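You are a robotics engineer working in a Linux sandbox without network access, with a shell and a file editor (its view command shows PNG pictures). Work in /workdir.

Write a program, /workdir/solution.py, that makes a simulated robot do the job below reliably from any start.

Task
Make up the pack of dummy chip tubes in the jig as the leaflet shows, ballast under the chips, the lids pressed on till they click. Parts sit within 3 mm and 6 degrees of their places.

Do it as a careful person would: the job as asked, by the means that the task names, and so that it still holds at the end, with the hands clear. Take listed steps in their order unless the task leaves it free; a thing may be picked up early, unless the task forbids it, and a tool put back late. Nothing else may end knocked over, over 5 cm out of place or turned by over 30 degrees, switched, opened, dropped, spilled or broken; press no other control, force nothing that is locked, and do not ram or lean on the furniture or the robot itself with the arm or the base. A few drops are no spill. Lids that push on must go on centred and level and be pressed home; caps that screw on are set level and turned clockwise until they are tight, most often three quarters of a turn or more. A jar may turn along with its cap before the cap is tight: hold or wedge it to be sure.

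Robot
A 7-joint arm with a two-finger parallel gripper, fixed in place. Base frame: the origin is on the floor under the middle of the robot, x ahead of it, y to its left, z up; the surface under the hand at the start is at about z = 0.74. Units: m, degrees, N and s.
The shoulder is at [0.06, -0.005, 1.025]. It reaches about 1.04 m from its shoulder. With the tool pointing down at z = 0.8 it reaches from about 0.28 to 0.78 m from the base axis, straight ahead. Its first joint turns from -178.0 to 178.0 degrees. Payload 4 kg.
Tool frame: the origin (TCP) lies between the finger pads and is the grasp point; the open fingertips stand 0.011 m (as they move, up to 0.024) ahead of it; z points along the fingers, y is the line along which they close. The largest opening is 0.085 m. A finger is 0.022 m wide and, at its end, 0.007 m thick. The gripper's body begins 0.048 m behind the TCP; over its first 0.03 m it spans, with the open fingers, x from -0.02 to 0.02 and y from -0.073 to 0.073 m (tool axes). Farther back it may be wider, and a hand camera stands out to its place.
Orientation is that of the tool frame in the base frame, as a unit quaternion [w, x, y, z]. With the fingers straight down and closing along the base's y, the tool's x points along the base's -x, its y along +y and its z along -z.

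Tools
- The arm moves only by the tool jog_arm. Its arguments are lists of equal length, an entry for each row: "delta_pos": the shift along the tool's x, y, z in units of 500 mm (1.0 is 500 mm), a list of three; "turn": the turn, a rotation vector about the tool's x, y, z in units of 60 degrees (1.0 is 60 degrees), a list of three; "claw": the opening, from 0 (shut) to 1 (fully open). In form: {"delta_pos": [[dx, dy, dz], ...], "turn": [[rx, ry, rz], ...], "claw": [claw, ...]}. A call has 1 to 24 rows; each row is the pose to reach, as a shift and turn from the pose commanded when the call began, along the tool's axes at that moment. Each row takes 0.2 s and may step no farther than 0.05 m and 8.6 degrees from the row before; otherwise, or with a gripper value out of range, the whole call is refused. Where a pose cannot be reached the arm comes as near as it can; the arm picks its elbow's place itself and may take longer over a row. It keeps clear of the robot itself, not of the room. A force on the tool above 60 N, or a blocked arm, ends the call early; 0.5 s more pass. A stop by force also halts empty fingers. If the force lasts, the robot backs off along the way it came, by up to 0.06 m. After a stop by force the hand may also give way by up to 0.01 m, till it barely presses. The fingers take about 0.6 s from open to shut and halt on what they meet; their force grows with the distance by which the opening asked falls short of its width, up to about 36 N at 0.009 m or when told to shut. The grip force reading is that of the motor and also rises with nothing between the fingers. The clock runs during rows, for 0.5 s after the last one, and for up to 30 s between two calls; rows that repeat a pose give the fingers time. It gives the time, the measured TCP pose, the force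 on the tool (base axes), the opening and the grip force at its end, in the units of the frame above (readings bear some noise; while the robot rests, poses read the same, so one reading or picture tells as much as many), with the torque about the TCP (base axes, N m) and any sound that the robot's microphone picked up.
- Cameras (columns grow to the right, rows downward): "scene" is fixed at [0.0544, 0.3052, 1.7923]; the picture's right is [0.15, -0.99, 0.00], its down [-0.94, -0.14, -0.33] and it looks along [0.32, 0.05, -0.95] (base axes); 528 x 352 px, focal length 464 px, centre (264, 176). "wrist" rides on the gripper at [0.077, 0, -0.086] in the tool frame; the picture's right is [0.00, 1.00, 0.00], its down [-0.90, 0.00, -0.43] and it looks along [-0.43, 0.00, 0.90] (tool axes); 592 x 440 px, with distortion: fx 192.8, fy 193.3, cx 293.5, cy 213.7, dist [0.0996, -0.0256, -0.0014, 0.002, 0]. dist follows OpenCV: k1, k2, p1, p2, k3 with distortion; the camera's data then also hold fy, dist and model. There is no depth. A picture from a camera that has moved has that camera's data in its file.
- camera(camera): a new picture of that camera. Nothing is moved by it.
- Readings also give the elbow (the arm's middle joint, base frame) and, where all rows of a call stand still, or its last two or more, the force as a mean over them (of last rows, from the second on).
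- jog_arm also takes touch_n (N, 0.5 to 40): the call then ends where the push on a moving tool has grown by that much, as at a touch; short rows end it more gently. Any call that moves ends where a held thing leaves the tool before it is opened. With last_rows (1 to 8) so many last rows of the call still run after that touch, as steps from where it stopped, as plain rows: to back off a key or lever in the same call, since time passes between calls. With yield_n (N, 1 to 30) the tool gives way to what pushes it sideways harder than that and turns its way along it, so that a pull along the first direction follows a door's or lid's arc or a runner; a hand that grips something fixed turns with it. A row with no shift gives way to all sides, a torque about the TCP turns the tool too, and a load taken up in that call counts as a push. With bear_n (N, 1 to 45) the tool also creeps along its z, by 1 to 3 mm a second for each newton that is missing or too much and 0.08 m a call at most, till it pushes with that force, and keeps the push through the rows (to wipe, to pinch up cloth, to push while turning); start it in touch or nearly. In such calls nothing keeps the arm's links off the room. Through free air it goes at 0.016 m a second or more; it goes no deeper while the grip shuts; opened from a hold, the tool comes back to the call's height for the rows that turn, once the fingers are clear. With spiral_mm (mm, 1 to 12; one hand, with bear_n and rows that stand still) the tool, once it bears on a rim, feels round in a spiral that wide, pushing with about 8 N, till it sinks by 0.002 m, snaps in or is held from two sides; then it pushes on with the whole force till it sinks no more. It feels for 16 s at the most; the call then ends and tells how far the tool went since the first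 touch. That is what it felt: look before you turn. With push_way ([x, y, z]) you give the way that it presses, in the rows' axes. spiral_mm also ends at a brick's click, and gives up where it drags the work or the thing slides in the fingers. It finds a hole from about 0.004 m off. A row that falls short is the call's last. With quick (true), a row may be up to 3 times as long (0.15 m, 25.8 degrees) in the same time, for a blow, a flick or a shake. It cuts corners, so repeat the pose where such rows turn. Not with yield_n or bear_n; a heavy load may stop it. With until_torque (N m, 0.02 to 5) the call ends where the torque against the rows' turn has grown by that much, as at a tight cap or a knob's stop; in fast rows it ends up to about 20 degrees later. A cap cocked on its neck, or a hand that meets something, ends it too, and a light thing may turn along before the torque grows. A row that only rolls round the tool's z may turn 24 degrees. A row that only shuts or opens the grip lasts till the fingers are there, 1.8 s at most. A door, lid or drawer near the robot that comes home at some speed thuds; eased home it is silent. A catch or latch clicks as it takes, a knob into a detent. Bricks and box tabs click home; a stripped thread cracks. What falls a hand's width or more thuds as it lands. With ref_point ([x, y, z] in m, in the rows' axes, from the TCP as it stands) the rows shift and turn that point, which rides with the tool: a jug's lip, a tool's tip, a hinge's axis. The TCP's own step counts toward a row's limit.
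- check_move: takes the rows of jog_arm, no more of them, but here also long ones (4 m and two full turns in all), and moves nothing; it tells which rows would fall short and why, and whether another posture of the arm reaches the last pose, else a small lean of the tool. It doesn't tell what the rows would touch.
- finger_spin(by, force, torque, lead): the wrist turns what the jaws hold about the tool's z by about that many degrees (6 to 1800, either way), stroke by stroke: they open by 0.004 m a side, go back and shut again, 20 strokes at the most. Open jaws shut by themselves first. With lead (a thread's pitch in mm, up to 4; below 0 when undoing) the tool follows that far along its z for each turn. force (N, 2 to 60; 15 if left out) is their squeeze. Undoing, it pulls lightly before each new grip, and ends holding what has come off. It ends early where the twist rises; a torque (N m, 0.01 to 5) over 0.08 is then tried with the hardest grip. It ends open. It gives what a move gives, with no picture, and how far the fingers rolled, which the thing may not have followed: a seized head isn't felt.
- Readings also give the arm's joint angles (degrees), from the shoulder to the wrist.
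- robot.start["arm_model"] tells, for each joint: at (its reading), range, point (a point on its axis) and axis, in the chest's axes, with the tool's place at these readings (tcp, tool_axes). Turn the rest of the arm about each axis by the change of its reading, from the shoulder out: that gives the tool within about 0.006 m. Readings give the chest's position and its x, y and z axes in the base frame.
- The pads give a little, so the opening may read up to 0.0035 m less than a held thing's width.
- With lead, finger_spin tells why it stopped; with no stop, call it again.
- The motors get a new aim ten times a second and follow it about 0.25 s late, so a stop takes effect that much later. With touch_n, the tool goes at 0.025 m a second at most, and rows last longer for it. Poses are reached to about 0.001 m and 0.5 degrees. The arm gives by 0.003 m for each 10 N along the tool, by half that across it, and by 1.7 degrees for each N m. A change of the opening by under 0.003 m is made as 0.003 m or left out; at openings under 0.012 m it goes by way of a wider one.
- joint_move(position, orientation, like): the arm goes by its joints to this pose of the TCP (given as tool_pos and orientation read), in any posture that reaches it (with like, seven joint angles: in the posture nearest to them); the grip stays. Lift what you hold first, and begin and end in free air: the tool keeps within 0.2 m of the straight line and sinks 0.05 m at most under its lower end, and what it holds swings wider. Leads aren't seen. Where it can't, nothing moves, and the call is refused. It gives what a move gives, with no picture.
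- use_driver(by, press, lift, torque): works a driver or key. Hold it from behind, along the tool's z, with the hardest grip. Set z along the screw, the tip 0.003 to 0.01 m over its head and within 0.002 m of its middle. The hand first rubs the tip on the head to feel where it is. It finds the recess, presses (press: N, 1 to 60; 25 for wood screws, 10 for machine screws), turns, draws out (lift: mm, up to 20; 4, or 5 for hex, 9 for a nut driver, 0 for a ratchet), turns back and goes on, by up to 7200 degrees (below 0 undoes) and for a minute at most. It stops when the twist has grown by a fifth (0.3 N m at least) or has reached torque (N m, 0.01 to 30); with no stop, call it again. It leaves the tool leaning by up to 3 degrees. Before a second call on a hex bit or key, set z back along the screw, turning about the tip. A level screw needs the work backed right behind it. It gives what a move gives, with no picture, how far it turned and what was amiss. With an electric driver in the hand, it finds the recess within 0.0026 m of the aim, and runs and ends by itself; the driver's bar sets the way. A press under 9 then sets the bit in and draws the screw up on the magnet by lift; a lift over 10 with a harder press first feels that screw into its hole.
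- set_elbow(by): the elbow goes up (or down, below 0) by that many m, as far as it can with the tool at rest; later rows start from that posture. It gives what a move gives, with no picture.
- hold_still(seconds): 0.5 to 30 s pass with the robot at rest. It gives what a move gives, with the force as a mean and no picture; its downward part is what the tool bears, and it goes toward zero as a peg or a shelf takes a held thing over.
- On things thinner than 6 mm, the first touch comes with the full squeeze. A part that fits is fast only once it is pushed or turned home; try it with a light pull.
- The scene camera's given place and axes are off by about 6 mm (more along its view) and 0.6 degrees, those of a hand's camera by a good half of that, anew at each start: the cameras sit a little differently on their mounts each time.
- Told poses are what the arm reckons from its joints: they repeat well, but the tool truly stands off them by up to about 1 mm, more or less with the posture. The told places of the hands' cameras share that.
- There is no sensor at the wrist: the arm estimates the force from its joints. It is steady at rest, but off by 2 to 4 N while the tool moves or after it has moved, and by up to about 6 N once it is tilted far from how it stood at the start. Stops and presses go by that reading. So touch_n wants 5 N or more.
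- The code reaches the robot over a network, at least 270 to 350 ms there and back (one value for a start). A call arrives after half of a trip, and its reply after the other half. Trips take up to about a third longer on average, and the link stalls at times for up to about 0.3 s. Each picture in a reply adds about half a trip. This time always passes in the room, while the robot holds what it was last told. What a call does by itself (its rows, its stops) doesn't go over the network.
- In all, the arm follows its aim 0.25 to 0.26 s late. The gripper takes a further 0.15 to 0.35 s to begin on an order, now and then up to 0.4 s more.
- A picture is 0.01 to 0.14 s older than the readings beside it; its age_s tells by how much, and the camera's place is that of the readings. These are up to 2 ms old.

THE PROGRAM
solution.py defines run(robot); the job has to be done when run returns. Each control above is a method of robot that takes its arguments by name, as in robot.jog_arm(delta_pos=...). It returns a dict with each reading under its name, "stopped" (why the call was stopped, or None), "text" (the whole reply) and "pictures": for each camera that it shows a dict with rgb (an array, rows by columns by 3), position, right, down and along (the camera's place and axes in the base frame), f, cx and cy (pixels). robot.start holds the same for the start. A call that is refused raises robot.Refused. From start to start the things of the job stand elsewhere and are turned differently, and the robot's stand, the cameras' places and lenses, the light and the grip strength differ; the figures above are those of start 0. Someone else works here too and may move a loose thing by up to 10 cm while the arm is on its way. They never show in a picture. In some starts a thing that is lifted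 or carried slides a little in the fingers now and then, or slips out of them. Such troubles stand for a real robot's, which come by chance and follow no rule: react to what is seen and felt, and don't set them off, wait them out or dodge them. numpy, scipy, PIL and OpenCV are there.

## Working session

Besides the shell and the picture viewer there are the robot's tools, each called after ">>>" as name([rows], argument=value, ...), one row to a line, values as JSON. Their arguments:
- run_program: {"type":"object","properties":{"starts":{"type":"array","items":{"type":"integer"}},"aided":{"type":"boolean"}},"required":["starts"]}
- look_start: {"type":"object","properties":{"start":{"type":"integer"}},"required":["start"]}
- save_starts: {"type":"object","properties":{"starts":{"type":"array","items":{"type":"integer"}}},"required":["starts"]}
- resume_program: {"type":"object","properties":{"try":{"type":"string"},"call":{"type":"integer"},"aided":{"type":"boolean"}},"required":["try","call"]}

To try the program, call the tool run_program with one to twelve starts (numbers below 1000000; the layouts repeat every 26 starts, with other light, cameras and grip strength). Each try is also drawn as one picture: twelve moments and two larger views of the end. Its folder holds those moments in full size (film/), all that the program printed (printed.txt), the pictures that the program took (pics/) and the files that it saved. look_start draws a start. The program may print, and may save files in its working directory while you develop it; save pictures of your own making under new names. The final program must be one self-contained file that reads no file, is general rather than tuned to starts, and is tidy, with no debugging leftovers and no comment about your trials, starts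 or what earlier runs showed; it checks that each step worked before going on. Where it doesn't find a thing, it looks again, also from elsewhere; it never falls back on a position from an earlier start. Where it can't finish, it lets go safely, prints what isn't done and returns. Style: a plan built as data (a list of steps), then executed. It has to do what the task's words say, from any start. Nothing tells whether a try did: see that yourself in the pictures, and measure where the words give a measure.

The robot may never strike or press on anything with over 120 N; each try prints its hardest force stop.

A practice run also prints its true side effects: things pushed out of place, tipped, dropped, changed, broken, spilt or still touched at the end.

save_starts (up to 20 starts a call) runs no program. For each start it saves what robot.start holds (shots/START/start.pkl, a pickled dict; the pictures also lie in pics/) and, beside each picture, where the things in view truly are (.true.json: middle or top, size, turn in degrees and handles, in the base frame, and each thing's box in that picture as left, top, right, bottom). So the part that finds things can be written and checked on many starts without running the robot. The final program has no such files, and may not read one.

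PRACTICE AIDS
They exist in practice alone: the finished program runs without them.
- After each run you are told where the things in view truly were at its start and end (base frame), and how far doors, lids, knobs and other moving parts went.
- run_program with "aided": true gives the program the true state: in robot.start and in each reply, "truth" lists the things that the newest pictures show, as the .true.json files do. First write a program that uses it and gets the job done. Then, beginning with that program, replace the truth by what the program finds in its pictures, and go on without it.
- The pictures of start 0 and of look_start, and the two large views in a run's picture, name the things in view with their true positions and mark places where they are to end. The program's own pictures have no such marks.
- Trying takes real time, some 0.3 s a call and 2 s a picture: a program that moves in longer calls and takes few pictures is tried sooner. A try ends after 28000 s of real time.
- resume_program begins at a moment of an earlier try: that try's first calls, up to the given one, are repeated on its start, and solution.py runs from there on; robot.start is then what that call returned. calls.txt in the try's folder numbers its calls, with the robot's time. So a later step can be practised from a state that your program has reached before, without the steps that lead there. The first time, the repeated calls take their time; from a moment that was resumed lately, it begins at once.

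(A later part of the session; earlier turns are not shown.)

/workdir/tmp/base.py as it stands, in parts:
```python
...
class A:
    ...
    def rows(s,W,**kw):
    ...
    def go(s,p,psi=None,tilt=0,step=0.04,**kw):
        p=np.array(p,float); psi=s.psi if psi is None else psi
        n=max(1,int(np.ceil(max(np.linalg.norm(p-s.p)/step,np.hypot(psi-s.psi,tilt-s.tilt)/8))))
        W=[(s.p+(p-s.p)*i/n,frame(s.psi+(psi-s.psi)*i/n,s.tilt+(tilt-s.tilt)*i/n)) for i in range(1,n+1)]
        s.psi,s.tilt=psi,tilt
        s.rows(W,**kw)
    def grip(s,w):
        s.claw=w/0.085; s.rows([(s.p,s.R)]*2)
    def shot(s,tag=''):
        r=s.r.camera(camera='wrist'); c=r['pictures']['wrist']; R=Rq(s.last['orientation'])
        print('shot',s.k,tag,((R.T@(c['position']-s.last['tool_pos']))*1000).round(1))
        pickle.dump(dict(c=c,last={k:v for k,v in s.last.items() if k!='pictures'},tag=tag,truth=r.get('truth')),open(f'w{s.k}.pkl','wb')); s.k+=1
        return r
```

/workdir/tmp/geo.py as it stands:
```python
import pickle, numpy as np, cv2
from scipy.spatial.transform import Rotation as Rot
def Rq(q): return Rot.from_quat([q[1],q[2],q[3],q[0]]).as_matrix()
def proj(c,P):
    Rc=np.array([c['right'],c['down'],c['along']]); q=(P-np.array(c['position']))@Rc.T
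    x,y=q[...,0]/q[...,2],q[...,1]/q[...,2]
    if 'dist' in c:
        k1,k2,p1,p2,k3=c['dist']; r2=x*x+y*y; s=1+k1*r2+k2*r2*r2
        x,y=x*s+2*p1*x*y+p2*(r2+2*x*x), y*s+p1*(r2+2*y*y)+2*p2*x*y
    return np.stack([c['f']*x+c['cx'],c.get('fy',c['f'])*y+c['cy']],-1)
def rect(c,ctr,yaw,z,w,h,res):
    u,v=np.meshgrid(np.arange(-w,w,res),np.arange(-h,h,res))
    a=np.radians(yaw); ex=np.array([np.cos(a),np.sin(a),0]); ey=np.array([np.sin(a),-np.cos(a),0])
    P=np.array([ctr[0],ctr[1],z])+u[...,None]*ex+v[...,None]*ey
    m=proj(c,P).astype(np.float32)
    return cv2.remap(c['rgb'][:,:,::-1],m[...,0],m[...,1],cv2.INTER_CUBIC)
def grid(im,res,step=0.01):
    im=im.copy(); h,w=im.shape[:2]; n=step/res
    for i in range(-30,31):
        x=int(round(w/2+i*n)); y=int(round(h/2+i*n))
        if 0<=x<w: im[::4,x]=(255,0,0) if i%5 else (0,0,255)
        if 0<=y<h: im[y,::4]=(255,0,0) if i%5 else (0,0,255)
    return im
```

View /workdir/tmp/a.png

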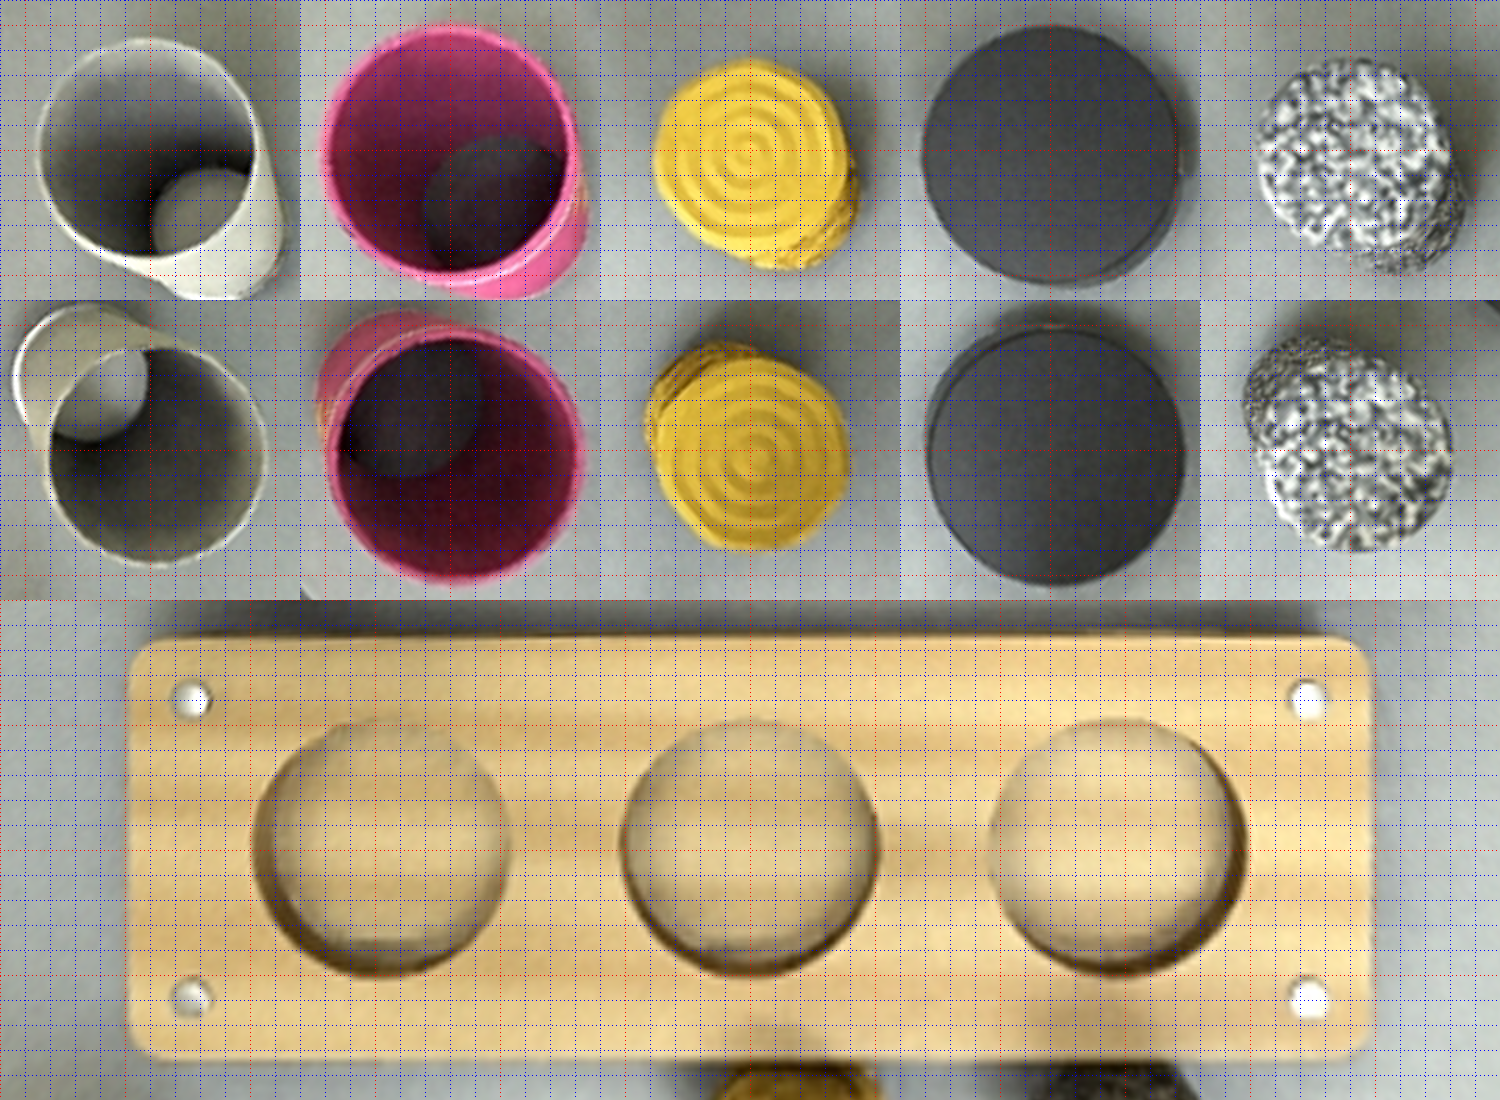

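```bash
cd /workdir; cat tmp/base.py > solution.py; cat >> solution.py <<'E'
def tip(w): return 0.011+np.sqrt(0.0571**2-(0.0371-(0.085-w)/2)**2)-0.0434
def run(robot):
    a=A(robot)
    jc=np.array([0.4505,0.3511]); ax=np.array([np.cos(np.radians(134.9)),np.sin(np.radians(134.9))])
    def settle(p):
        for i in range(2):
            a.rows([(a.p,a.R)]*3)
            e=np.array(p)-a.last['tool_pos']
            if np.abs(e[:2]).max()<0.0003: break
            a.rows([(a.p+e,a.R)]*3)
    def pick(xy,h,w,depth,psi,sq):
        print('== pick',xy,h)
        xy=np.array(xy)+[-0.0002,0.001]
        a.go([a.p[0],a.p[1],0.96]); a.claw=(w+0.018)/0.085
        a.go([*xy,0.96],psi); z=0.74+h-depth+tip(w)
        a.go([*xy,z+depth+0.02]); a.shot('above'); a.go([*xy,z],step=0.015); settle([*xy,z])
        a.grip(w-sq); a.grip(w-sq); a.shot('gripped')
        a.go([*xy,z+0.02],step=0.01); a.go([*xy,0.97]); a.shot('lifted')
    def place(xy,ztop,h,w,depth,zend,op=0.012,touch=8):
        print('== place',xy)
        off=h-depth+tip(w)
        a.go([*xy,0.97],134.9); a.shot('high')
        a.go([*xy,ztop+off+0.006]); settle([*xy,ztop+off+0.006]); a.shot('hover')
        a.go([a.p[0],a.p[1],zend+off],step=0.004,touch_n=touch)
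        print('foot z',a.last['tool_pos'][2]-off)
        a.shot('down')
        a.grip(w+op); a.go([a.p[0],a.p[1],a.p[2]+0.05],step=0.02); r=a.shot('released')
        print([t for t in r['truth'] if np.linalg.norm(np.array(t['centre'][:2])-jc)<0.09 and t['foot_top_z'][0]>0.742])
    S=[jc+ax*0.074,jc,jc-ax*0.074]
    for s,(xy,psi) in zip(S,(((0.437,0.474),135),((0.242,0.464),120),((0.233,0.667),120))):
        pick(xy,0.095,0.045,0.03,psi,0.004); place(s,0.758,0.095,0.045,0.03,0.742)
    pick((0.19,0.388),0.068,0.051,0.025,150,0.003); place(S[0],0.845,0.068,0.051,0.025,0.745)
    pick((0.597,0.308),0.05,0.039,0.014,-45,0.01); place(S[0],0.845,0.05,0.039,0.014,0.812)
    pick((0.593,0.069),0.036,0.039,0.012,100,0.004); place(S[0],0.845,0.036,0.039,0.012,0.824)
    pick((0.668,-0.034),0.016,0.052,0.012,100,0.004); place(S[0],0.845,0.016,0.052,0.012,0.825,touch=35)
E
```

```text
(no output)
```

>>> run_program(starts=[0], aided=true)

```text
start 0: the program ran to its end; ended at 278 s after 179 calls; force stops 0; side effects: none; picture: runs/006_start0/film.png
truly, at the start (base frame, m): plain tube middle [0.233, 0.667, 0.787], turned 154.0 degrees; pink sleeve middle [0.19, 0.388, 0.774], turned 117.0 degrees; ballast weight middle [0.597, 0.308, 0.765], turned 108.0 degrees; fake chip stack middle [0.412, 0.3, 0.758], turned 131.0 degrees; plain tube middle [0.437, 0.474, 0.787], turned 173.0 degrees; green sleeve middle [0.199, 0.539, 0.774], turned -156.0 degrees; ballast weight middle [0.675, 0.088, 0.765], turned 56.0 degrees; fake chip stack middle [0.632, 0.187, 0.758], turned 93.0 degrees; plain tube middle [0.242, 0.464, 0.787], turned -124.0 degrees; blue sleeve middle [0.291, 0.366, 0.774], turned -95.0 degrees; ballast weight middle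 [0.458, 0.25, 0.765], turned 138.0 degrees; fake chip stack middle [0.593, 0.069, 0.758], turned -115.0 degrees; tube carrier middle [0.409, 0.167, 0.754], turned 150.0 degrees; tube lid middle [0.668, -0.034, 0.748], turned -162.0 degrees; tube lid middle [0.82, 0.219, 0.748], turned -61.0 degrees; tube lid middle [0.742, 0.134, 0.748], turned -154.0 degrees
truly, at the end (base frame, m): plain tube middle [0.502, 0.299, 0.795], turned 169.0 degrees; pink sleeve middle [0.398, 0.403, 0.791], turned 101.0 degrees; fake chip stack middle [0.412, 0.3, 0.758], turned 131.0 degrees; plain tube middle [0.399, 0.403, 0.795], turned 171.0 degrees; green sleeve middle [0.199, 0.539, 0.774], turned -156.0 degrees; ballast weight middle [0.675, 0.088, 0.765], turned 56.0 degrees; fake chip stack middle [0.632, 0.187, 0.758], turned 93.0 degrees; plain tube middle [0.45, 0.351, 0.795], turned -110.0 degrees; blue sleeve middle [0.291, 0.366, 0.774], turned -95.0 degrees; ballast weight middle [0.458, 0.25, 0.765], turned 138.0 degrees; tube carrier middle [0.409, 0.167, 0.754], turned 150.0 degrees; tube lid middle [0.399, 0.404, 0.84], turned -123.0 degrees; tube lid middle [0.82, 0.219, 0.748], turned -61.0 degrees; tube lid middle [0.742, 0.134, 0.748], turned -154.0 degrees; tube pack leaflet middle [0.61, 0.52, 0.873], turned -46.0 degrees; spindle cap middle [0.097, 0.634, 0.751], turned -45.0 degrees
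17 -0.08] F [-1.0, 0.3, -0.5] [-0.25, -0.26, 0.12] op 0.0509 17.7 [36.7, 40.8, -23.1, 83.6, 17.6, 59.1, 71.0] None {'mean force': [0.33, 0.55, -2.3]}
t267.2 [0.3988, 0.4035, 0.8753] err [ 0.1 -0.  -1.1] [-0.19 -0.17 -0.18] F [0.1, -1.0, -0.7] [-0.04, -0.12, -0.06] op 0.0509 17.5 [36.6, 40.9, -23.1, 83.5, 17.6, 59.2, 71.1] None {'mean force': [0.18, -0.93, -0.86]}
t268.8 [0.3988, 0.4036, 0.8755] err [ 0.1  0.1 -0.9] [-0.19 -0.17 -0.08] F [0.2, -0.8, -0.8] [-0.07, -0.1, -0.05] op 0.0509 16.8 [36.6, 40.9, -23.1, 83.5, 17.6, 59.2, 71.1] None {'mean force': [0.14, -0.96, -0.72]}
t270.3 [0.3978, 0.4035, 0.8765] err [-0.4  0.  -0.3] [-0.09 -0.21 -0.08] F [0.4, 0.8, -0.7] [-0.17, -0.02, -0.12] op 0.0509 16.8 [36.6, 40.7, -23.1, 83.6, 17.5, 59.2, 71.0] None {'mean force': [0.16, 0.63, -0.83]}
shot 46 hover [ 75.8  -0.2 -86.9]
t273.2 [0.3986, 0.4043, 0.8568] err [0.4 0.8 6.9] [ 0.02 -0.26 -0.08] F [-2.4, 1.0, 14.4] [-0.27, 0.09, -0.04] op 0.0509 18.0 [36.8, 42.3, -22.7, 84.8, 18.3, 56.4, 70.4] None {}
foot z 0.8319454227319378
shot 47 down [ 76.1  -0.5 -87. ]
t276.1 [0.3988, 0.4046, 0.8561] err [0.6 1.1 6.2] [ 0.02 -0.26 -0.08] F [1.4, -0.2, -1.8] [-0.01, 0.07, -0.03] op 0.0638 0.1 [36.8, 42.4, -22.7, 84.8, 18.3, 56.4, 70.4] None {'mean force': [0.67, -0.02, -0.78]}
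t277.6 [0.3983, 0.4028, 0.899] err [ 0.1 -0.7 -0.9] [ 0.02 -0.26 -0.08] F [0.2, -0.2, -1.5] [0.04, 0.08, -0.18] op 0.0638 0.0 [36.1, 39.1, -24.0, 82.1, 17.0, 62.1, 71.6] None {}
shot 48 released [ 76.   -0.4 -87.1]
[{'name': 'plain tube', 'centre': [0.502, 0.299, 0.795], 'size': [0.051, 0.051, 0.095], 'yaw': 169.0, 'tilt': 0, 'foot_top_z': [0.748, 0.843]}, {'name': 'pink sleeve', 'centre': [0.398, 0.403, 0.791], 'size': [0.051, 0.051, 0.068], 'yaw': 101.0, 'tilt': 0, 'foot_top_z': [0.757, 0.825]}, {'name': 'ballast weight', 'centre': [0.398, 0.403, 0.777], 'size': [0.039, 0.039, 0.05], 'yaw': -77.0, 'tilt': 0, 'foot_top_z': [0.752, 0.802]}, {'name': 'plain tube', 'centre': [0.399, 0.403, 0.795], 'size': [0.051, 0.051, 0.095], 'yaw': 171.0, 'tilt': 0, 'foot_top_z': [0.748, 0.843]}, {'name': 'plain tube', 'centre': [0.45, 0.351, 0.795], 'size': [0.051, 0.051, 0.095], 'yaw': -110.0, 'tilt': 0, 'foot_top_z': [0.748, 0.843]}, {'name': 'fake chip stack', 'centre': [0.399, 0.403, 0.82], 'size': [0.039, 0.039, 0.036], 'yaw': -76.0, 'tilt': 0, 'foot_top_z': [0.802, 0.838]}, {'name': 'tube lid', 'centre': [0.399, 0.404, 0.84], 'size': [0.052, 0.052, 0.016], 'yaw': -123.0, 'tilt': 0, 'foot_top_z': [0.832, 0.848]}]
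```

```bash
cd /workdir; grep -B3 -A1 -E "foot z|gripped" runs/006_start0/printed.txt | grep -v "^shot\|^--" | sed -E 's/\[[-0-9., ]{30,}\] //; s/.mean force.*//' | cut -c1-190; python3 - <<'E'
import sys; sys.path.insert(0,'tmp')
from geo import *
ims=[]
for i in (2,4,5,23,25,26,30,32,33,37,39,40,44,46,48):
    w=pickle.load(open(f'runs/006_start0/w{i}.pkl','rb')); ims.append(w['c']['rgb'][100:400,145:445,::-1])
cv2.imwrite('tmp/a.png',np.hstack([np.vstack(ims[i:i+3]) for i in (0,3,6,9,12)]))
E
```

```text
t14.7 [0.4373, 0.474, 0.8266] err [ 0.3 -0.4  0.3] [-0.11  0.04 -0.03] F [-1.1, -1.0, 0.0] [0.07, -0.04, -0.01] op 0.0631 0.0 None {
t16.4 [0.4373, 0.474, 0.8267] err [ 0.3 -0.4  0.4] [-0.11  0.04 -0.03] F [-1.4, -0.6, 0.3] [0.02, -0.1, 0.02] op 0.0448 11.0 None {
t17.7 [0.4373, 0.474, 0.8267] err [ 0.3 -0.4  0.4] [-0.11  0.04 -0.03] F [-1.5, -0.4, 0.4] [-0.01, -0.12, 0.03] op 0.0448 10.6 None {
t19.8 [0.437, 0.4749, 0.8472] err [ 0.2 -0.1  0.1] [-0.11  0.04 -0.03] F [-0.2, -0.3, -0.9] [0.1, -0.05, -0.19] op 0.0448 11.4 None {}
chest position: [-0.0, 0.0002, 1.0247]
chest axes: [[1.0, 0.0, 0.0], [0.0, 1.0, 0.0], [0.0, 0.0, 1.0]]
stopped in row 6: the force on the tool changed by as much as was asked; the commanded pose now lies on the row's line, as far along as the tool got
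foot z 0.7471206461124951
t44.6 [0.2416, 0.465, 0.8271] err [-0.2  0.   0. ] [-0.11 -0.2   0.25] F [-1.0, -0.4, -1.7] [-0.09, -0.17, -0.07] op 0.0631 0.1 None {
t46.2 [0.2416, 0.465, 0.8271] err [-0.2  0.   0. ] [-0.11 -0.2   0.25] F [-0.9, -0.2, -1.5] [-0.14, -0.16, -0.06] op 0.0452 11.3 None {
t47.6 [0.2416, 0.465, 0.8271] err [-0.2  0.   0. ] [-0.11 -0.2   0.25] F [-0.9, -0.1, -1.4] [-0.14, -0.14, -0.06] op 0.0452 11.4 None {
t49.6 [0.2414, 0.4647, 0.8471] err [-0.4 -0.3  0. ] [-0.06 -0.1   0.25] F [0.6, 1.1, -3.2] [-0.15, 0.17, -0.08] op 0.0452 11.1 None {}
chest position: [-0.0, 0.0002, 1.0247]
chest axes: [[1.0, 0.0, 0.0], [0.0, 1.0, 0.0], [0.0, 0.0, 1.0]]
stopped in row 6: the force on the tool changed by as much as was asked; the commanded pose now lies on the row's line, as far along as the tool got
foot z 0.747320646112495
t80.8 [0.233, 0.6678, 0.8278] err [ 0.2 -0.2  0.7] [-0.26  0.02  0.1 ] F [-1.0, 0.2, -2.9] [0.0, -0.28, -0.17] op 0.0635 0.0 None {
t83.0 [0.233, 0.6678, 0.8278] err [ 0.2 -0.2  0.7] [-0.26  0.02  0.1 ] F [-1.0, 0.6, -3.5] [-0.1, -0.22, -0.19] op 0.0445 10.5 None {
t84.3 [0.233, 0.6678, 0.8278] err [ 0.2 -0.2  0.7] [-0.26  0.02  0.1 ] F [-1.0, 0.7, -3.4] [-0.11, -0.22, -0.19] op 0.0445 10.2 None {
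t87.3 [0.2335, 0.6667, 0.8474] err [ 0.7 -1.3  0.3] [-0.26  0.02  0.1 ] F [1.5, 1.3, -2.5] [-0.17, 0.12, -0.01] op 0.0445 10.5 None {}
chest position: [-0.0, 0.0002, 1.0247]
chest axes: [[1.0, 0.0, 0.0], [0.0, 1.0, 0.0], [0.0, 0.0, 1.0]]
stopped in row 6: the force on the tool changed by as much as was asked; the commanded pose now lies on the row's line, as far along as the tool got
foot z 0.7485206461124951
t121.6 [0.1898, 0.3893, 0.8031] err [ 0.   0.3 -0.9] [-0.14 -0.08 -0.13] F [0.3, 0.1, -1.0] [-0.01, 0.05, 0.01] op 0.0692 0.2 None {
t123.3 [0.1898, 0.3893, 0.8031] err [ 0.   0.3 -0.9] [-0.14 -0.08 -0.13] F [0.1, 0.2, -1.1] [-0.02, 0.02, 0.0] op 0.0498 4.5 None {
t124.6 [0.1898, 0.3893, 0.8031] err [ 0.   0.3 -0.9] [-0.14 -0.08 -0.13] F [0.4, 0.3, -1.0] [-0.04, 0.06, 0.0] op 0.0498 4.5 None {
t126.7 [0.1902, 0.3887, 0.8238] err [ 0.4 -0.3 -0.2] [-0.03 -0.11 -0.13] F [0.0, -1.0, -1.6] [0.09, 0.04, 0.05] op 0.0498 5.0 None {}
t141.8 [0.3971, 0.4035, 0.8203] err [-1.2 -0.  -0.5] [ 0.06 -0.15  0.33] F [-0.2, -0.7, -1.0] [-0.03, -0.04, -0.04] op 0.0498 4.9 None {}
t143.4 [0.3981, 0.4042, 0.8114] err [-0.2  0.7  2.4] [ 0.23 -0.34  0.33] F [0.6, 1.6, 2.9] [-0.38, -0.19, 0.08] op 0.0498 5.2 None {}
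foot z 0.7473547008615351
t165.9 [0.597, 0.3094, 0.799] err [-0.1  0.1 -1.4] [ 0.19  0.17 -0.03] F [0.0, -0.7, 0.3] [0.05, 0.27, 0.01] op 0.0574 0.1 None {
t167.6 [0.5969, 0.3093, 0.7991] err [-0.2  0.  -1.3] [ 0.19  0.17 -0.03] F [-1.8, -0.3, -0.6] [-0.06, 0.1, -0.09] op 0.0388 30.5 None {
t168.9 [0.5969, 0.3093, 0.7991] err [-0.2  0.  -1.3] [ 0.19  0.17 -0.03] F [-2.0, -0.2, -0.9] [-0.06, 0.08, -0.08] op 0.0388 30.0 None {
t170.9 [0.5965, 0.3082, 0.8178] err [-0.3 -0.8 -1.1] [ 0.09  0.21 -0.03] F [-1.1, 1.2, -1.6] [-0.28, -0.12, -0.34] op 0.0388 29.9 None {}
t186.5 [0.3979, 0.4039, 0.9101] err [ 0.   0.1 -1.5] [-0.19 -0.17 -0.08] F [1.0, 0.4, -1.6] [-0.24, 0.02, 0.21] op 0.0388 30.4 None {
t190.3 [0.3973, 0.4034, 0.8695] err [-0.6 -0.4 -1.4] [-0.15 -0.06 -0.08] F [-1.3, 0.6, -2.8] [-0.18, -0.25, -0.02] op 0.0388 30.2 None {}
foot z 0.8105682731156889
t205.9 [0.5931, 0.0701, 0.7863] err [ 0.3  0.1 -0.6] [ 0.16  0.01 -0.02] F [0.7, -0.2, -1.5] [-0.09, 0.01, 0.01] op 0.0566 0.1 None {
t207.9 [0.593, 0.0701, 0.7863] err [ 0.2  0.1 -0.6] [ 0.16  0.01 -0.02] F [0.8, -0.4, -1.4] [-0.06, 0.02, 0.01] op 0.0384 16.6 None {
t209.2 [0.593, 0.07, 0.7863] err [ 0.2  0.  -0.6] [ 0.16  0.01 -0.02] F [0.7, -0.2, -1.5] [-0.08, 0.02, 0.02] op 0.0384 16.8 None {
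t211.6 [0.5935, 0.07, 0.8063] err [ 0.7  0.  -0.6] [ 0.16  0.01 -0.02] F [-1.2, 0.8, -1.4] [-0.14, 0.06, -0.14] op 0.0384 17.0 None {}
t225.0 [0.3987, 0.4032, 0.8984] err [ 0.2 -0.4 -0.4] [0.04 0.11 0.07] F [-0.7, 2.1, -1.3] [-0.35, 0.04, -0.03] op 0.0384 17.0 None {
t227.8 [0.3984, 0.4028, 0.8694] err [-0.1 -0.8 -1.5] [0.04 0.11 0.07] F [1.0, 2.0, -0.8] [-0.12, 0.03, 0.09] op 0.0384 17.1 None {}
foot z 0.8224682731156888
t248.7 [0.6676, -0.0327, 0.7652] err [-0.3 -0.1 -0.2] [ 0.01 -0.16  0.14] F [-0.7, 1.1, -1.4] [-0.02, -0.08, -0.13] op 0.0703 0.0 None {
t250.6 [0.6677, -0.0327, 0.7651] err [-0.2 -0.1 -0.3] [ 0.01 -0.16  0.14] F [-1.0, 0.9, -1.4] [0.01, -0.11, -0.14] op 0.0513 18.8 None {
t251.8 [0.6677, -0.0327, 0.7651] err [-0.2 -0.1 -0.3] [ 0.01 -0.16  0.14] F [-0.7, 0.8, -1.2] [0.03, -0.09, -0.14] op 0.0513 18.5 None {
t253.7 [0.6681, -0.0334, 0.7848] err [ 0.3 -0.4 -0.1] [ 0.18 -0.15  0.14] F [0.1, 1.7, 0.9] [-0.24, 0.08, -0.16] op 0.0513 18.6 None {}
t270.3 [0.3978, 0.4035, 0.8765] err [-0.4  0.  -0.3] [-0.09 -0.21 -0.08] F [0.4, 0.8, -0.7] [-0.17, -0.02, -0.12] op 0.0509 16.8 None {
t273.2 [0.3986, 0.4043, 0.8568] err [0.4 0.8 6.9] [ 0.02 -0.26 -0.08] F [-2.4, 1.0, 14.4] [-0.27, 0.09, -0.04] op 0.0509 18.0 None {}
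foot z 0.8319454227319378
```

View /workdir/tmp/a.png

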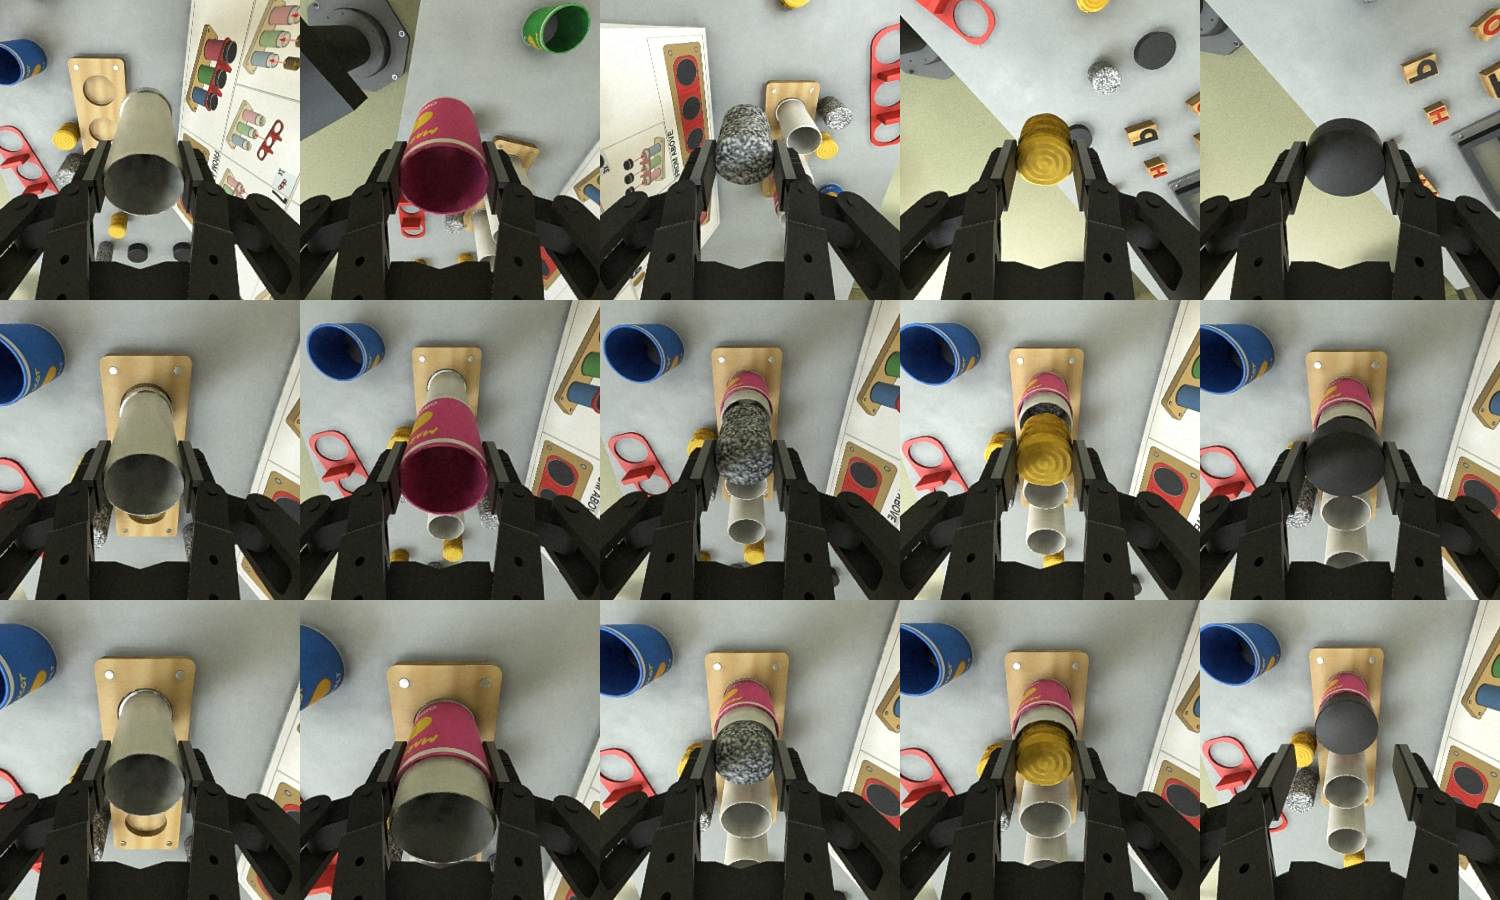

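```bash
cd /workdir; grep -n -i -E "click|sound|thud|heard" runs/006_start0/printed.txt | cut -c1-300; tail -3 runs/006_start0/calls.txt; cat tmp/base.py > solution.py; cat >> solution.py <<'E'
def run(robot):
    r=robot.hold_still(seconds=0.5)
    st=robot.start; robot.start=r if 'tool_pos' not in st else st
    a=A(robot); a.claw=0.75
    a.go([a.p[0],a.p[1],0.9]); a.grip(0.02)
    z0=0.848+0.024
    a.go([a.p[0],a.p[1],z0+0.004])
    for d in np.arange(0.002,0.024,0.002):
        a.go([a.p[0],a.p[1],z0-d],step=0.002)
        print(a.last['text'].split('chest axes')[1][60:])
        if a.last['wrist_force'][2]>42: break
    a.go([a.p[0],a.p[1],0.92]); r=a.shot()
    print([t for t in r['truth'] if 'lid' in t['name'] or 'leaflet' in t['name']])
E
```

```text
177 276.1 s jog_arm
178 277.6 s jog_arm
179 278.0 s camera
```

>>> resume_program(try="runs/006_start0", call=178, aided=true)

```text
start 0: the program ran to its end; ended at 300 s after 17 calls; force stops 0; side effects: none; picture: runs/007_start0/film.png
truly, at the start (base frame, m): plain tube middle [0.233, 0.667, 0.787], turned 154.0 degrees; pink sleeve middle [0.19, 0.388, 0.774], turned 117.0 degrees; ballast weight middle [0.597, 0.308, 0.765], turned 108.0 degrees; fake chip stack middle [0.412, 0.3, 0.758], turned 131.0 degrees; plain tube middle [0.437, 0.474, 0.787], turned 173.0 degrees; green sleeve middle [0.199, 0.539, 0.774], turned -156.0 degrees; ballast weight middle [0.675, 0.088, 0.765], turned 56.0 degrees; fake chip stack middle [0.632, 0.187, 0.758], turned 93.0 degrees; plain tube middle [0.242, 0.464, 0.787], turned -124.0 degrees; blue sleeve middle [0.291, 0.366, 0.774], turned -95.0 degrees; ballast weight middle [0.458, 0.25, 0.765], turned 138.0 degrees; fake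 chip stack middle [0.593, 0.069, 0.758], turned -115.0 degrees; tube carrier middle [0.409, 0.167, 0.754], turned 150.0 degrees; tube lid middle [0.668, -0.034, 0.748], turned -162.0 degrees; tube lid middle [0.82, 0.219, 0.748], turned -61.0 degrees; tube lid middle [0.742, 0.134, 0.748], turned -154.0 degrees
truly, at the end (base frame, m): plain tube middle [0.502, 0.299, 0.795], turned 169.0 degrees; pink sleeve middle [0.398, 0.404, 0.791], turned 100.0 degrees; fake chip stack middle [0.412, 0.3, 0.758], turned 131.0 degrees; green sleeve middle [0.199, 0.539, 0.774], turned -156.0 degrees; ballast weight middle [0.675, 0.088, 0.765], turned 56.0 degrees; fake chip stack middle [0.632, 0.187, 0.758], turned 93.0 degrees; plain tube middle [0.45, 0.351, 0.795], turned -110.0 degrees; blue sleeve middle [0.291, 0.366, 0.774], turned -95.0 degrees; ballast weight middle [0.458, 0.25, 0.765], turned 138.0 degrees; tube carrier middle [0.409, 0.167, 0.754], turned 150.0 degrees; tube lid middle [0.399, 0.404, 0.839], turned -123.0 degrees; tube lid middle [0.82, 0.219, 0.748], turned -61.0 degrees; tube lid middle [0.742, 0.134, 0.748], turned -154.0 degrees; tube pack leaflet middle [0.61, 0.52, 0.873], turned -46.0 degrees; spindle cap middle [0.097, 0.634, 0.751], turned -45.0 degrees; spindle cap middle [0.047, 0.585, 0.751], turned -45.0 degrees
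83, 0.4039, 0.8725] err [0.  1.4 4.5] [0.09 0.21 0.  ] F [-0.7, -2.2, 6.4] [0.17, 0.15, -0.08] op 0.0198 0.0 [36.3, 41.3, -23.5, 83.5, 17.7, 59.0, 71.1] None {}
, 1.0]]
t287.8 [0.3984, 0.4039, 0.8724] err [0.1 1.4 6.4] [0.15 0.06 0.  ] F [-1.3, -2.0, 9.4] [0.17, 0.16, -0.08] op 0.0198 0.0 [36.2, 41.3, -23.5, 83.6, 17.7, 58.8, 71.1] None {}
, 1.0]]
t289.0 [0.3983, 0.404, 0.8723] err [0.  1.5 8.3] [0.26 0.02 0.  ] F [-0.9, -2.2, 12.6] [0.16, 0.13, -0.09] op 0.0198 0.3 [36.3, 41.3, -23.5, 83.7, 17.7, 58.7, 71.0] None {}
, 1.0]]
t290.4 [0.3984, 0.4042, 0.872] err [ 0.1  1.7 10. ] [0.26 0.02 0.  ] F [-0.5, -2.6, 16.4] [0.1, 0.22, -0.09] op 0.0201 1.0 [36.3, 41.3, -23.5, 83.7, 17.8, 58.6, 71.0] None {}
, 1.0]]
t291.6 [0.3981, 0.4043, 0.871] err [-0.2  1.8 11. ] [0.04 0.11 0.  ] F [-1.2, -1.5, 17.8] [-0.39, 0.07, -0.04] op 0.0201 1.8 [36.4, 41.4, -23.4, 83.6, 17.8, 58.7, 70.9] None {'heard': 'snap'}
, 1.0]]
heard: snap
t293.0 [0.3983, 0.4046, 0.871] err [ 0.   2.1 13. ] [ 0.04  0.11 -0.11] F [-2.5, -2.4, 21.1] [-0.42, 0.15, -0.05] op 0.0201 1.7 [36.4, 41.5, -23.4, 83.4, 17.8, 58.8, 71.0] None {}
, 1.0]]
t294.3 [0.3983, 0.4048, 0.8709] err [ 0.   2.3 14.9] [ 0.04  0.11 -0.11] F [-3.2, -3.2, 24.4] [-0.49, 0.18, -0.07] op 0.0205 3.1 [36.4, 41.6, -23.4, 83.4, 17.8, 58.9, 70.9] None {}
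, 1.0]]
t295.6 [0.398, 0.4048, 0.871] err [-0.3  2.3 17. ] [ 0.04  0.11 -0.11] F [-2.8, -3.6, 27.7] [-0.52, 0.16, -0.06] op 0.0205 3.7 [36.5, 41.5, -23.4, 83.4, 17.8, 58.8, 70.8] None {}
, 1.0]]
t296.9 [0.3981, 0.4049, 0.8709] err [-0.2  2.4 18.9] [ 0.04  0.11 -0.11] F [-2.5, -3.9, 30.1] [-0.47, 0.42, -0.11] op 0.0209 3.8 [36.4, 41.6, -23.4, 83.3, 17.8, 58.9, 70.9] None {}
, 1.0]]
t298.2 [0.3981, 0.4048, 0.8709] err [-0.2  2.3 20.9] [ 0.04  0.11 -0.11] F [-3.9, -3.1, 32.4] [-0.73, 0.31, -0.17] op 0.0209 3.7 [36.4, 41.5, -23.4, 83.4, 17.8, 58.7, 70.9] None {}
, 1.0]]
t299.5 [0.3979, 0.4033, 0.9206] err [-0.4  0.8  0.6] [0.13 0.32 0.  ] F [0.8, 1.8, -0.9] [-0.09, 0.05, -0.07] op 0.0198 0.0 [35.5, 38.1, -24.9, 79.9, 16.3, 65.7, 72.3] None {}
shot 0  [ 76.4  -0.5 -86.5]
[{'name': 'tube lid', 'centre': [0.399, 0.404, 0.839], 'size': [0.052, 0.052, 0.016], 'yaw': -123.0, 'tilt': 0, 'foot_top_z': [0.831, 0.847]}, {'name': 'tube lid', 'centre': [0.82, 0.219, 0.748], 'size': [0.052, 0.052, 0.016], 'yaw': -61.0, 'tilt': 0, 'foot_top_z': [0.74, 0.756]}, {'name': 'tube pack leaflet', 'centre': [0.61, 0.52, 0.873], 'size': [0.42, 0.193, 0.265], 'yaw': -46.0, 'tilt': 0, 'foot_top_z': [0.74, 1.005]}]
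```

```bash
cd /workdir; cat > tmp/jigs.py <<'E'
import sys,json; sys.path.insert(0,'tmp')
from geo import *
res=0.004
def ortho(c,z):
    X,Y=np.meshgrid(np.arange(0.1,0.95,res),np.arange(-0.3,0.85,res),indexing='ij')
    P=np.stack([X,Y,X*0+z],-1); m=proj(c,P).astype(np.float32)
    q=(P-c['position'])@np.array([c['right'],c['down'],c['along']]).T
    m[(q[...,2]<0.4*np.linalg.norm(q,axis=-1))]=-10
    return X,Y,cv2.remap(c['rgb'],m[...,0],m[...,1],cv2.INTER_LINEAR)
out={}
for s in range(26):
    best=(0,)
    for ss in (s,s+26):
      if ss>39: continue
      d=pickle.load(open(f'shots/{ss}/start.pkl','rb'))
      for cam in ('scene','wrist'):
        X,Y,im=ortho(d['pictures'][cam],0.758)
        l=np.log(im.astype(np.float32)+8); a=l[...,0]-l[...,1]; b=l[...,1]-l[...,2]
        wood=((a>0.06)&(a<0.36)&(b>0.22)&(b<0.85)&(im.max(-1)>90)).astype(np.float32)
        for yaw in range(0,180,2):
            u,v=np.meshgrid(np.arange(-38,39)*res,np.arange(-38,39)*res,indexing='ij')
            p=u*np.cos(np.radians(yaw))+v*np.sin(np.radians(yaw)); q=-u*np.sin(np.radians(yaw))+v*np.cos(np.radians(yaw))
            I=(abs(p)<0.125)&(abs(q)<0.043); O=(abs(p)<0.14)&(abs(q)<0.058)&~I
            sc=cv2.filter2D(wood,-1,(I/I.sum()-O/O.sum()).astype(np.float32))
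            i=np.unravel_index(sc.argmax(),sc.shape)
            if sc[i]>best[0]: best=(sc[i],X[i],Y[i],yaw,cam)
    _,x,y,yaw,cam=best
    ax=np.array([np.cos(np.radians(yaw)),np.sin(np.radians(yaw))]); n=np.array([ax[1],-ax[0]])
    T=json.load(open(f'shots/{s}/pics/000_scene.true.json'))['things']
    out[s]=(x,y,yaw)
    rs=[np.hypot(*(np.array([x,y])+k*0.074*ax)) for k in(-1,0,1)]
    print(s,'%.2f'%best[0],np.round([x,y],3),yaw,cam,'rmax %.3f'%max(rs),'far:',[(t['name'].split()[-1],round(float(np.hypot(*t['centre'][:2])),2)) for t in T if np.hypot(*t['centre'][:2])>0.76])
    out[s]=(x,y,yaw,[(t['name'],(np.array(t['centre'][:2])-[x,y])@ax,(np.array(t['centre'][:2])-[x,y])@n) for t in T])
pickle.dump(out,open('tmp/jigs.pkl','wb'))
im=np.full((700,1500,3),255,np.uint8)
f=lambda u,v:(int(750-u*1300),int(330-v*1300))
cv2.rectangle(im,f(.125,.043),f(-.125,-.043),(0,120,200),2)
col={'tube':(150,150,150),'sleeve':(255,0,255),'weight':(0,150,0),'stack':(0,200,255),'lid':(0,0,0),'carrier':(0,0,255)}
for s,(x,y,yaw,L) in out.items():
    for nme,u,v in L: cv2.circle(im,f(u,v),5,col[nme.split()[-1]],-1)
for k in range(-5,6): cv2.line(im,f(k/10,1),f(k/10,-1),(220,220,220)); cv2.line(im,f(1,k/10),f(-1,k/10),(220,220,220))
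cv2.imwrite('tmp/a.png',im)
E
python3 tmp/jigs.py
```

```text
0 0.92 [0.452 0.348] 136 wrist rmax 0.586 far: [('lid', 0.85)]
1 0.84 [0.576 0.192] 88 scene rmax 0.637 far: [('tube', 0.81), ('sleeve', 0.83), ('lid', 0.79)]
2 0.92 [0.556 0.284] 90 scene rmax 0.661 far: [('tube', 0.98), ('sleeve', 0.92), ('sleeve', 0.84), ('lid', 0.77)]
3 0.79 [0.668 0.18 ] 92 scene rmax 0.712 far: [('sleeve', 0.83), ('sleeve', 0.8), ('stack', 0.78), ('tube', 0.98)]
4 0.91 [0.56 0.28] 90 scene rmax 0.663 far: [('tube', 0.78), ('weight', 0.78), ('tube', 0.79), ('sleeve', 0.77)]
5 0.92 [0.568 0.22 ] 90 scene rmax 0.640 far: [('tube', 0.86), ('sleeve', 0.77)]
6 0.95 [0.572 0.192] 90 scene rmax 0.631 far: [('tube', 0.91)]
7 0.96 [0.62 0.18] 90 scene rmax 0.670 far: [('tube', 0.79), ('tube', 0.86), ('stack', 0.8)]
8 0.90 [0.612 0.124] 90 wrist rmax 0.643 far: [('tube', 0.79), ('stack', 0.82)]
9 0.91 [0.564 0.128] 90 wrist rmax 0.599 far: [('tube', 0.86), ('tube', 0.79), ('lid', 0.83)]
10 0.90 [0.624 0.184] 90 scene rmax 0.675 far: [('sleeve', 0.89), ('sleeve', 0.79), ('lid', 0.84)]
11 0.89 [0.576 0.252] 92 scene rmax 0.660 far: [('tube', 0.81), ('sleeve', 0.83)]
12 0.89 [0.628 0.276] 90 scene rmax 0.719 far: [('sleeve', 0.79), ('tube', 0.81), ('sleeve', 0.91), ('weight', 0.77)]
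13 0.88 [0.648 0.132] 88 scene rmax 0.682 far: [('sleeve', 0.93), ('tube', 0.77), ('sleeve', 0.76), ('tube', 0.83), ('weight', 0.79), ('lid', 0.88)]
14 0.85 [0.444 0.412] 134 scene rmax 0.612 far: [('stack', 0.77)]
15 0.61 [0.3   0.484] 136 wrist rmax 0.590 far: [('tube', 0.8)]
16 0.76 [0.572 0.224] 88 wrist rmax 0.647 far: [('stack', 0.78), ('sleeve', 0.89), ('sleeve', 0.81)]
17 0.85 [0.64  0.224] 90 scene rmax 0.706 far: [('sleeve', 0.95), ('sleeve', 0.8), ('tube', 0.78), ('lid', 0.77)]
18 0.84 [0.624 0.236] 92 scene rmax 0.694 far: [('tube', 0.79), ('sleeve', 0.87), ('tube', 0.79)]
19 0.86 [0.612 0.184] 88 wrist rmax 0.667 far: [('sleeve', 0.92), ('tube', 0.87), ('sleeve', 0.78), ('weight', 0.79), ('lid', 0.79)]
20 0.86 [0.616 0.232] 92 scene rmax 0.685 far: [('tube', 0.79), ('sleeve', 0.92), ('tube', 0.79)]
21 0.75 [0.392 0.484] 134 scene rmax 0.636 far: [('sleeve', 0.79), ('lid', 0.8)]
22 0.82 [0.568 0.224] 92 scene rmax 0.639 far: [('tube', 0.78), ('sleeve', 0.77)]
23 0.89 [0.576 0.224] 92 scene rmax 0.646 far: [('sleeve', 0.86)]
24 0.91 [0.612 0.188] 92 scene rmax 0.663 far: [('tube', 0.91), ('sleeve', 0.82), ('stack', 0.84)]
25 0.88 [0.616 0.176] 90 scene rmax 0.665 far: [('tube', 0.84), ('stack', 0.81), ('tube', 0.82)]
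```

View /workdir/tmp/a.png

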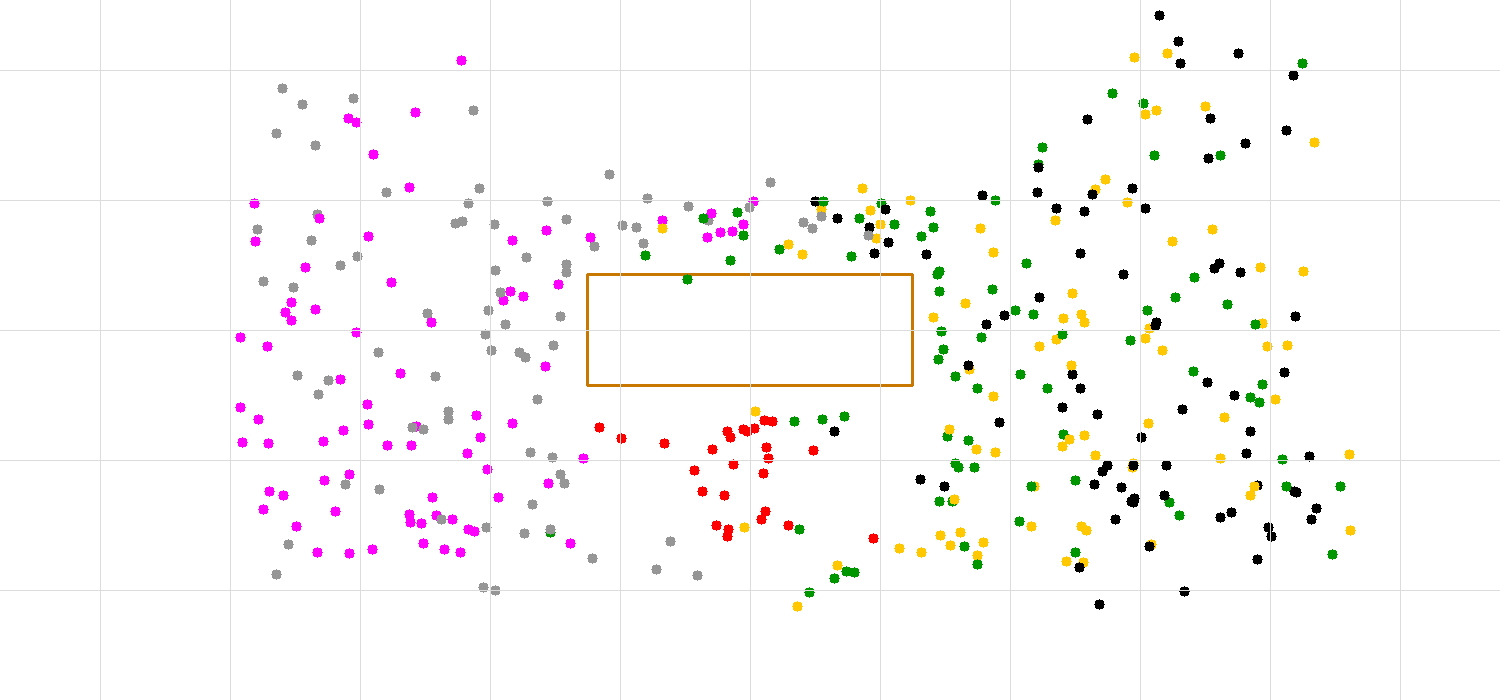

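```bash
cd /workdir; python3 - <<'E'
import sys; sys.path.insert(0,'tmp')
from geo import *
res=0.0006
ims=[]
for s in (3,29):
    d=pickle.load(open(f'shots/{s}/start.pkl','rb')); c=d['pictures']['scene']; R=Rq(d['orientation'])
    u,v=np.meshgrid(np.arange(-0.15,0.15,res),np.arange(-0.3,0.1,res))
    P=np.array(d['tool_pos'])+u[...,None]*R[:,0]+v[...,None]*R[:,2]
    m=proj(c,P).astype(np.float32); ims.append(grid(cv2.remap(c['rgb'][:,:,::-1],m[...,0],m[...,1],cv2.INTER_CUBIC),res,0.02))
# leaflet corners by triangulation
x=np.load('tmp/x0.npy')
w=pickle.load(open('runs/006_start0/w3.pkl','rb')); 
d=pickle.load(open(f'shots/3/start.pkl','rb')); c=d['pictures']['scene']
ims.append(cv2.resize(c['rgb'][0:250,270:490,::-1],(586,ims[0].shape[0]),interpolation=cv2.INTER_CUBIC))
cv2.imwrite('tmp/a.png',np.hstack(ims))
def ray(c,px):
    v=(px[0]-c['cx'])/c['f']*c['right']+(px[1]-c['cy'])/c['f']*c['down']+c['along']; return v
def hit(c,px,z):
    v=ray(c,px); return c['position']+v*(z-c['position'][2])/v[2]
J=pickle.load(open('tmp/jigs.pkl','rb'))
for s,pts in ((0,[((165,166),.74),((303,75),.74),((95,61),1.005)]),(2,[((193,100),.74),((323,89),.74),((176,10),1.005)]),(13,[((173,152),.74),((279,95),.74),((112,76),1.005),((253,2),1.005)]),(15,[((277,128),.74),((419,172),.74),((299,30),1.005),((474,78),1.005)]),(18,[((162,142),.74),((281,100),.74),((124,58),1.005),((263,3),1.005)]),(25,[((215,165),.74),((302,115),.74),((172,91),1.005),((281,29),1.005)])):
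    c=pickle.load(open(f'shots/{s}/start.pkl','rb'))['pictures']['scene']; x,y,yaw,_=J[s]
    ax=np.array([np.cos(np.radians(yaw)),np.sin(np.radians(yaw))]); n=np.array([ax[1],-ax[0]])
    print(s,[np.round([(hit(c,p,z)[:2]-[x,y])@ax,(hit(c,p,z)[:2]-[x,y])@n],3).tolist() for p,z in pts])
E
```

```text
0 [[0.209, 0.146], [-0.214, 0.137], [0.208, 0.299]]
2 [[0.165, 0.235], [-0.25, 0.2], [0.153, 0.384]]
13 [[0.211, 0.156], [-0.166, 0.121], [0.217, 0.296], [-0.178, 0.269]]
15 [[0.105, 0.169], [-0.339, 0.239], [0.136, 0.346], [-0.329, 0.426]]
18 [[0.184, 0.151], [-0.22, 0.118], [0.179, 0.299], [-0.242, 0.295]]
25 [[0.132, 0.145], [-0.262, 0.115], [0.133, 0.304], [-0.287, 0.3]]
```

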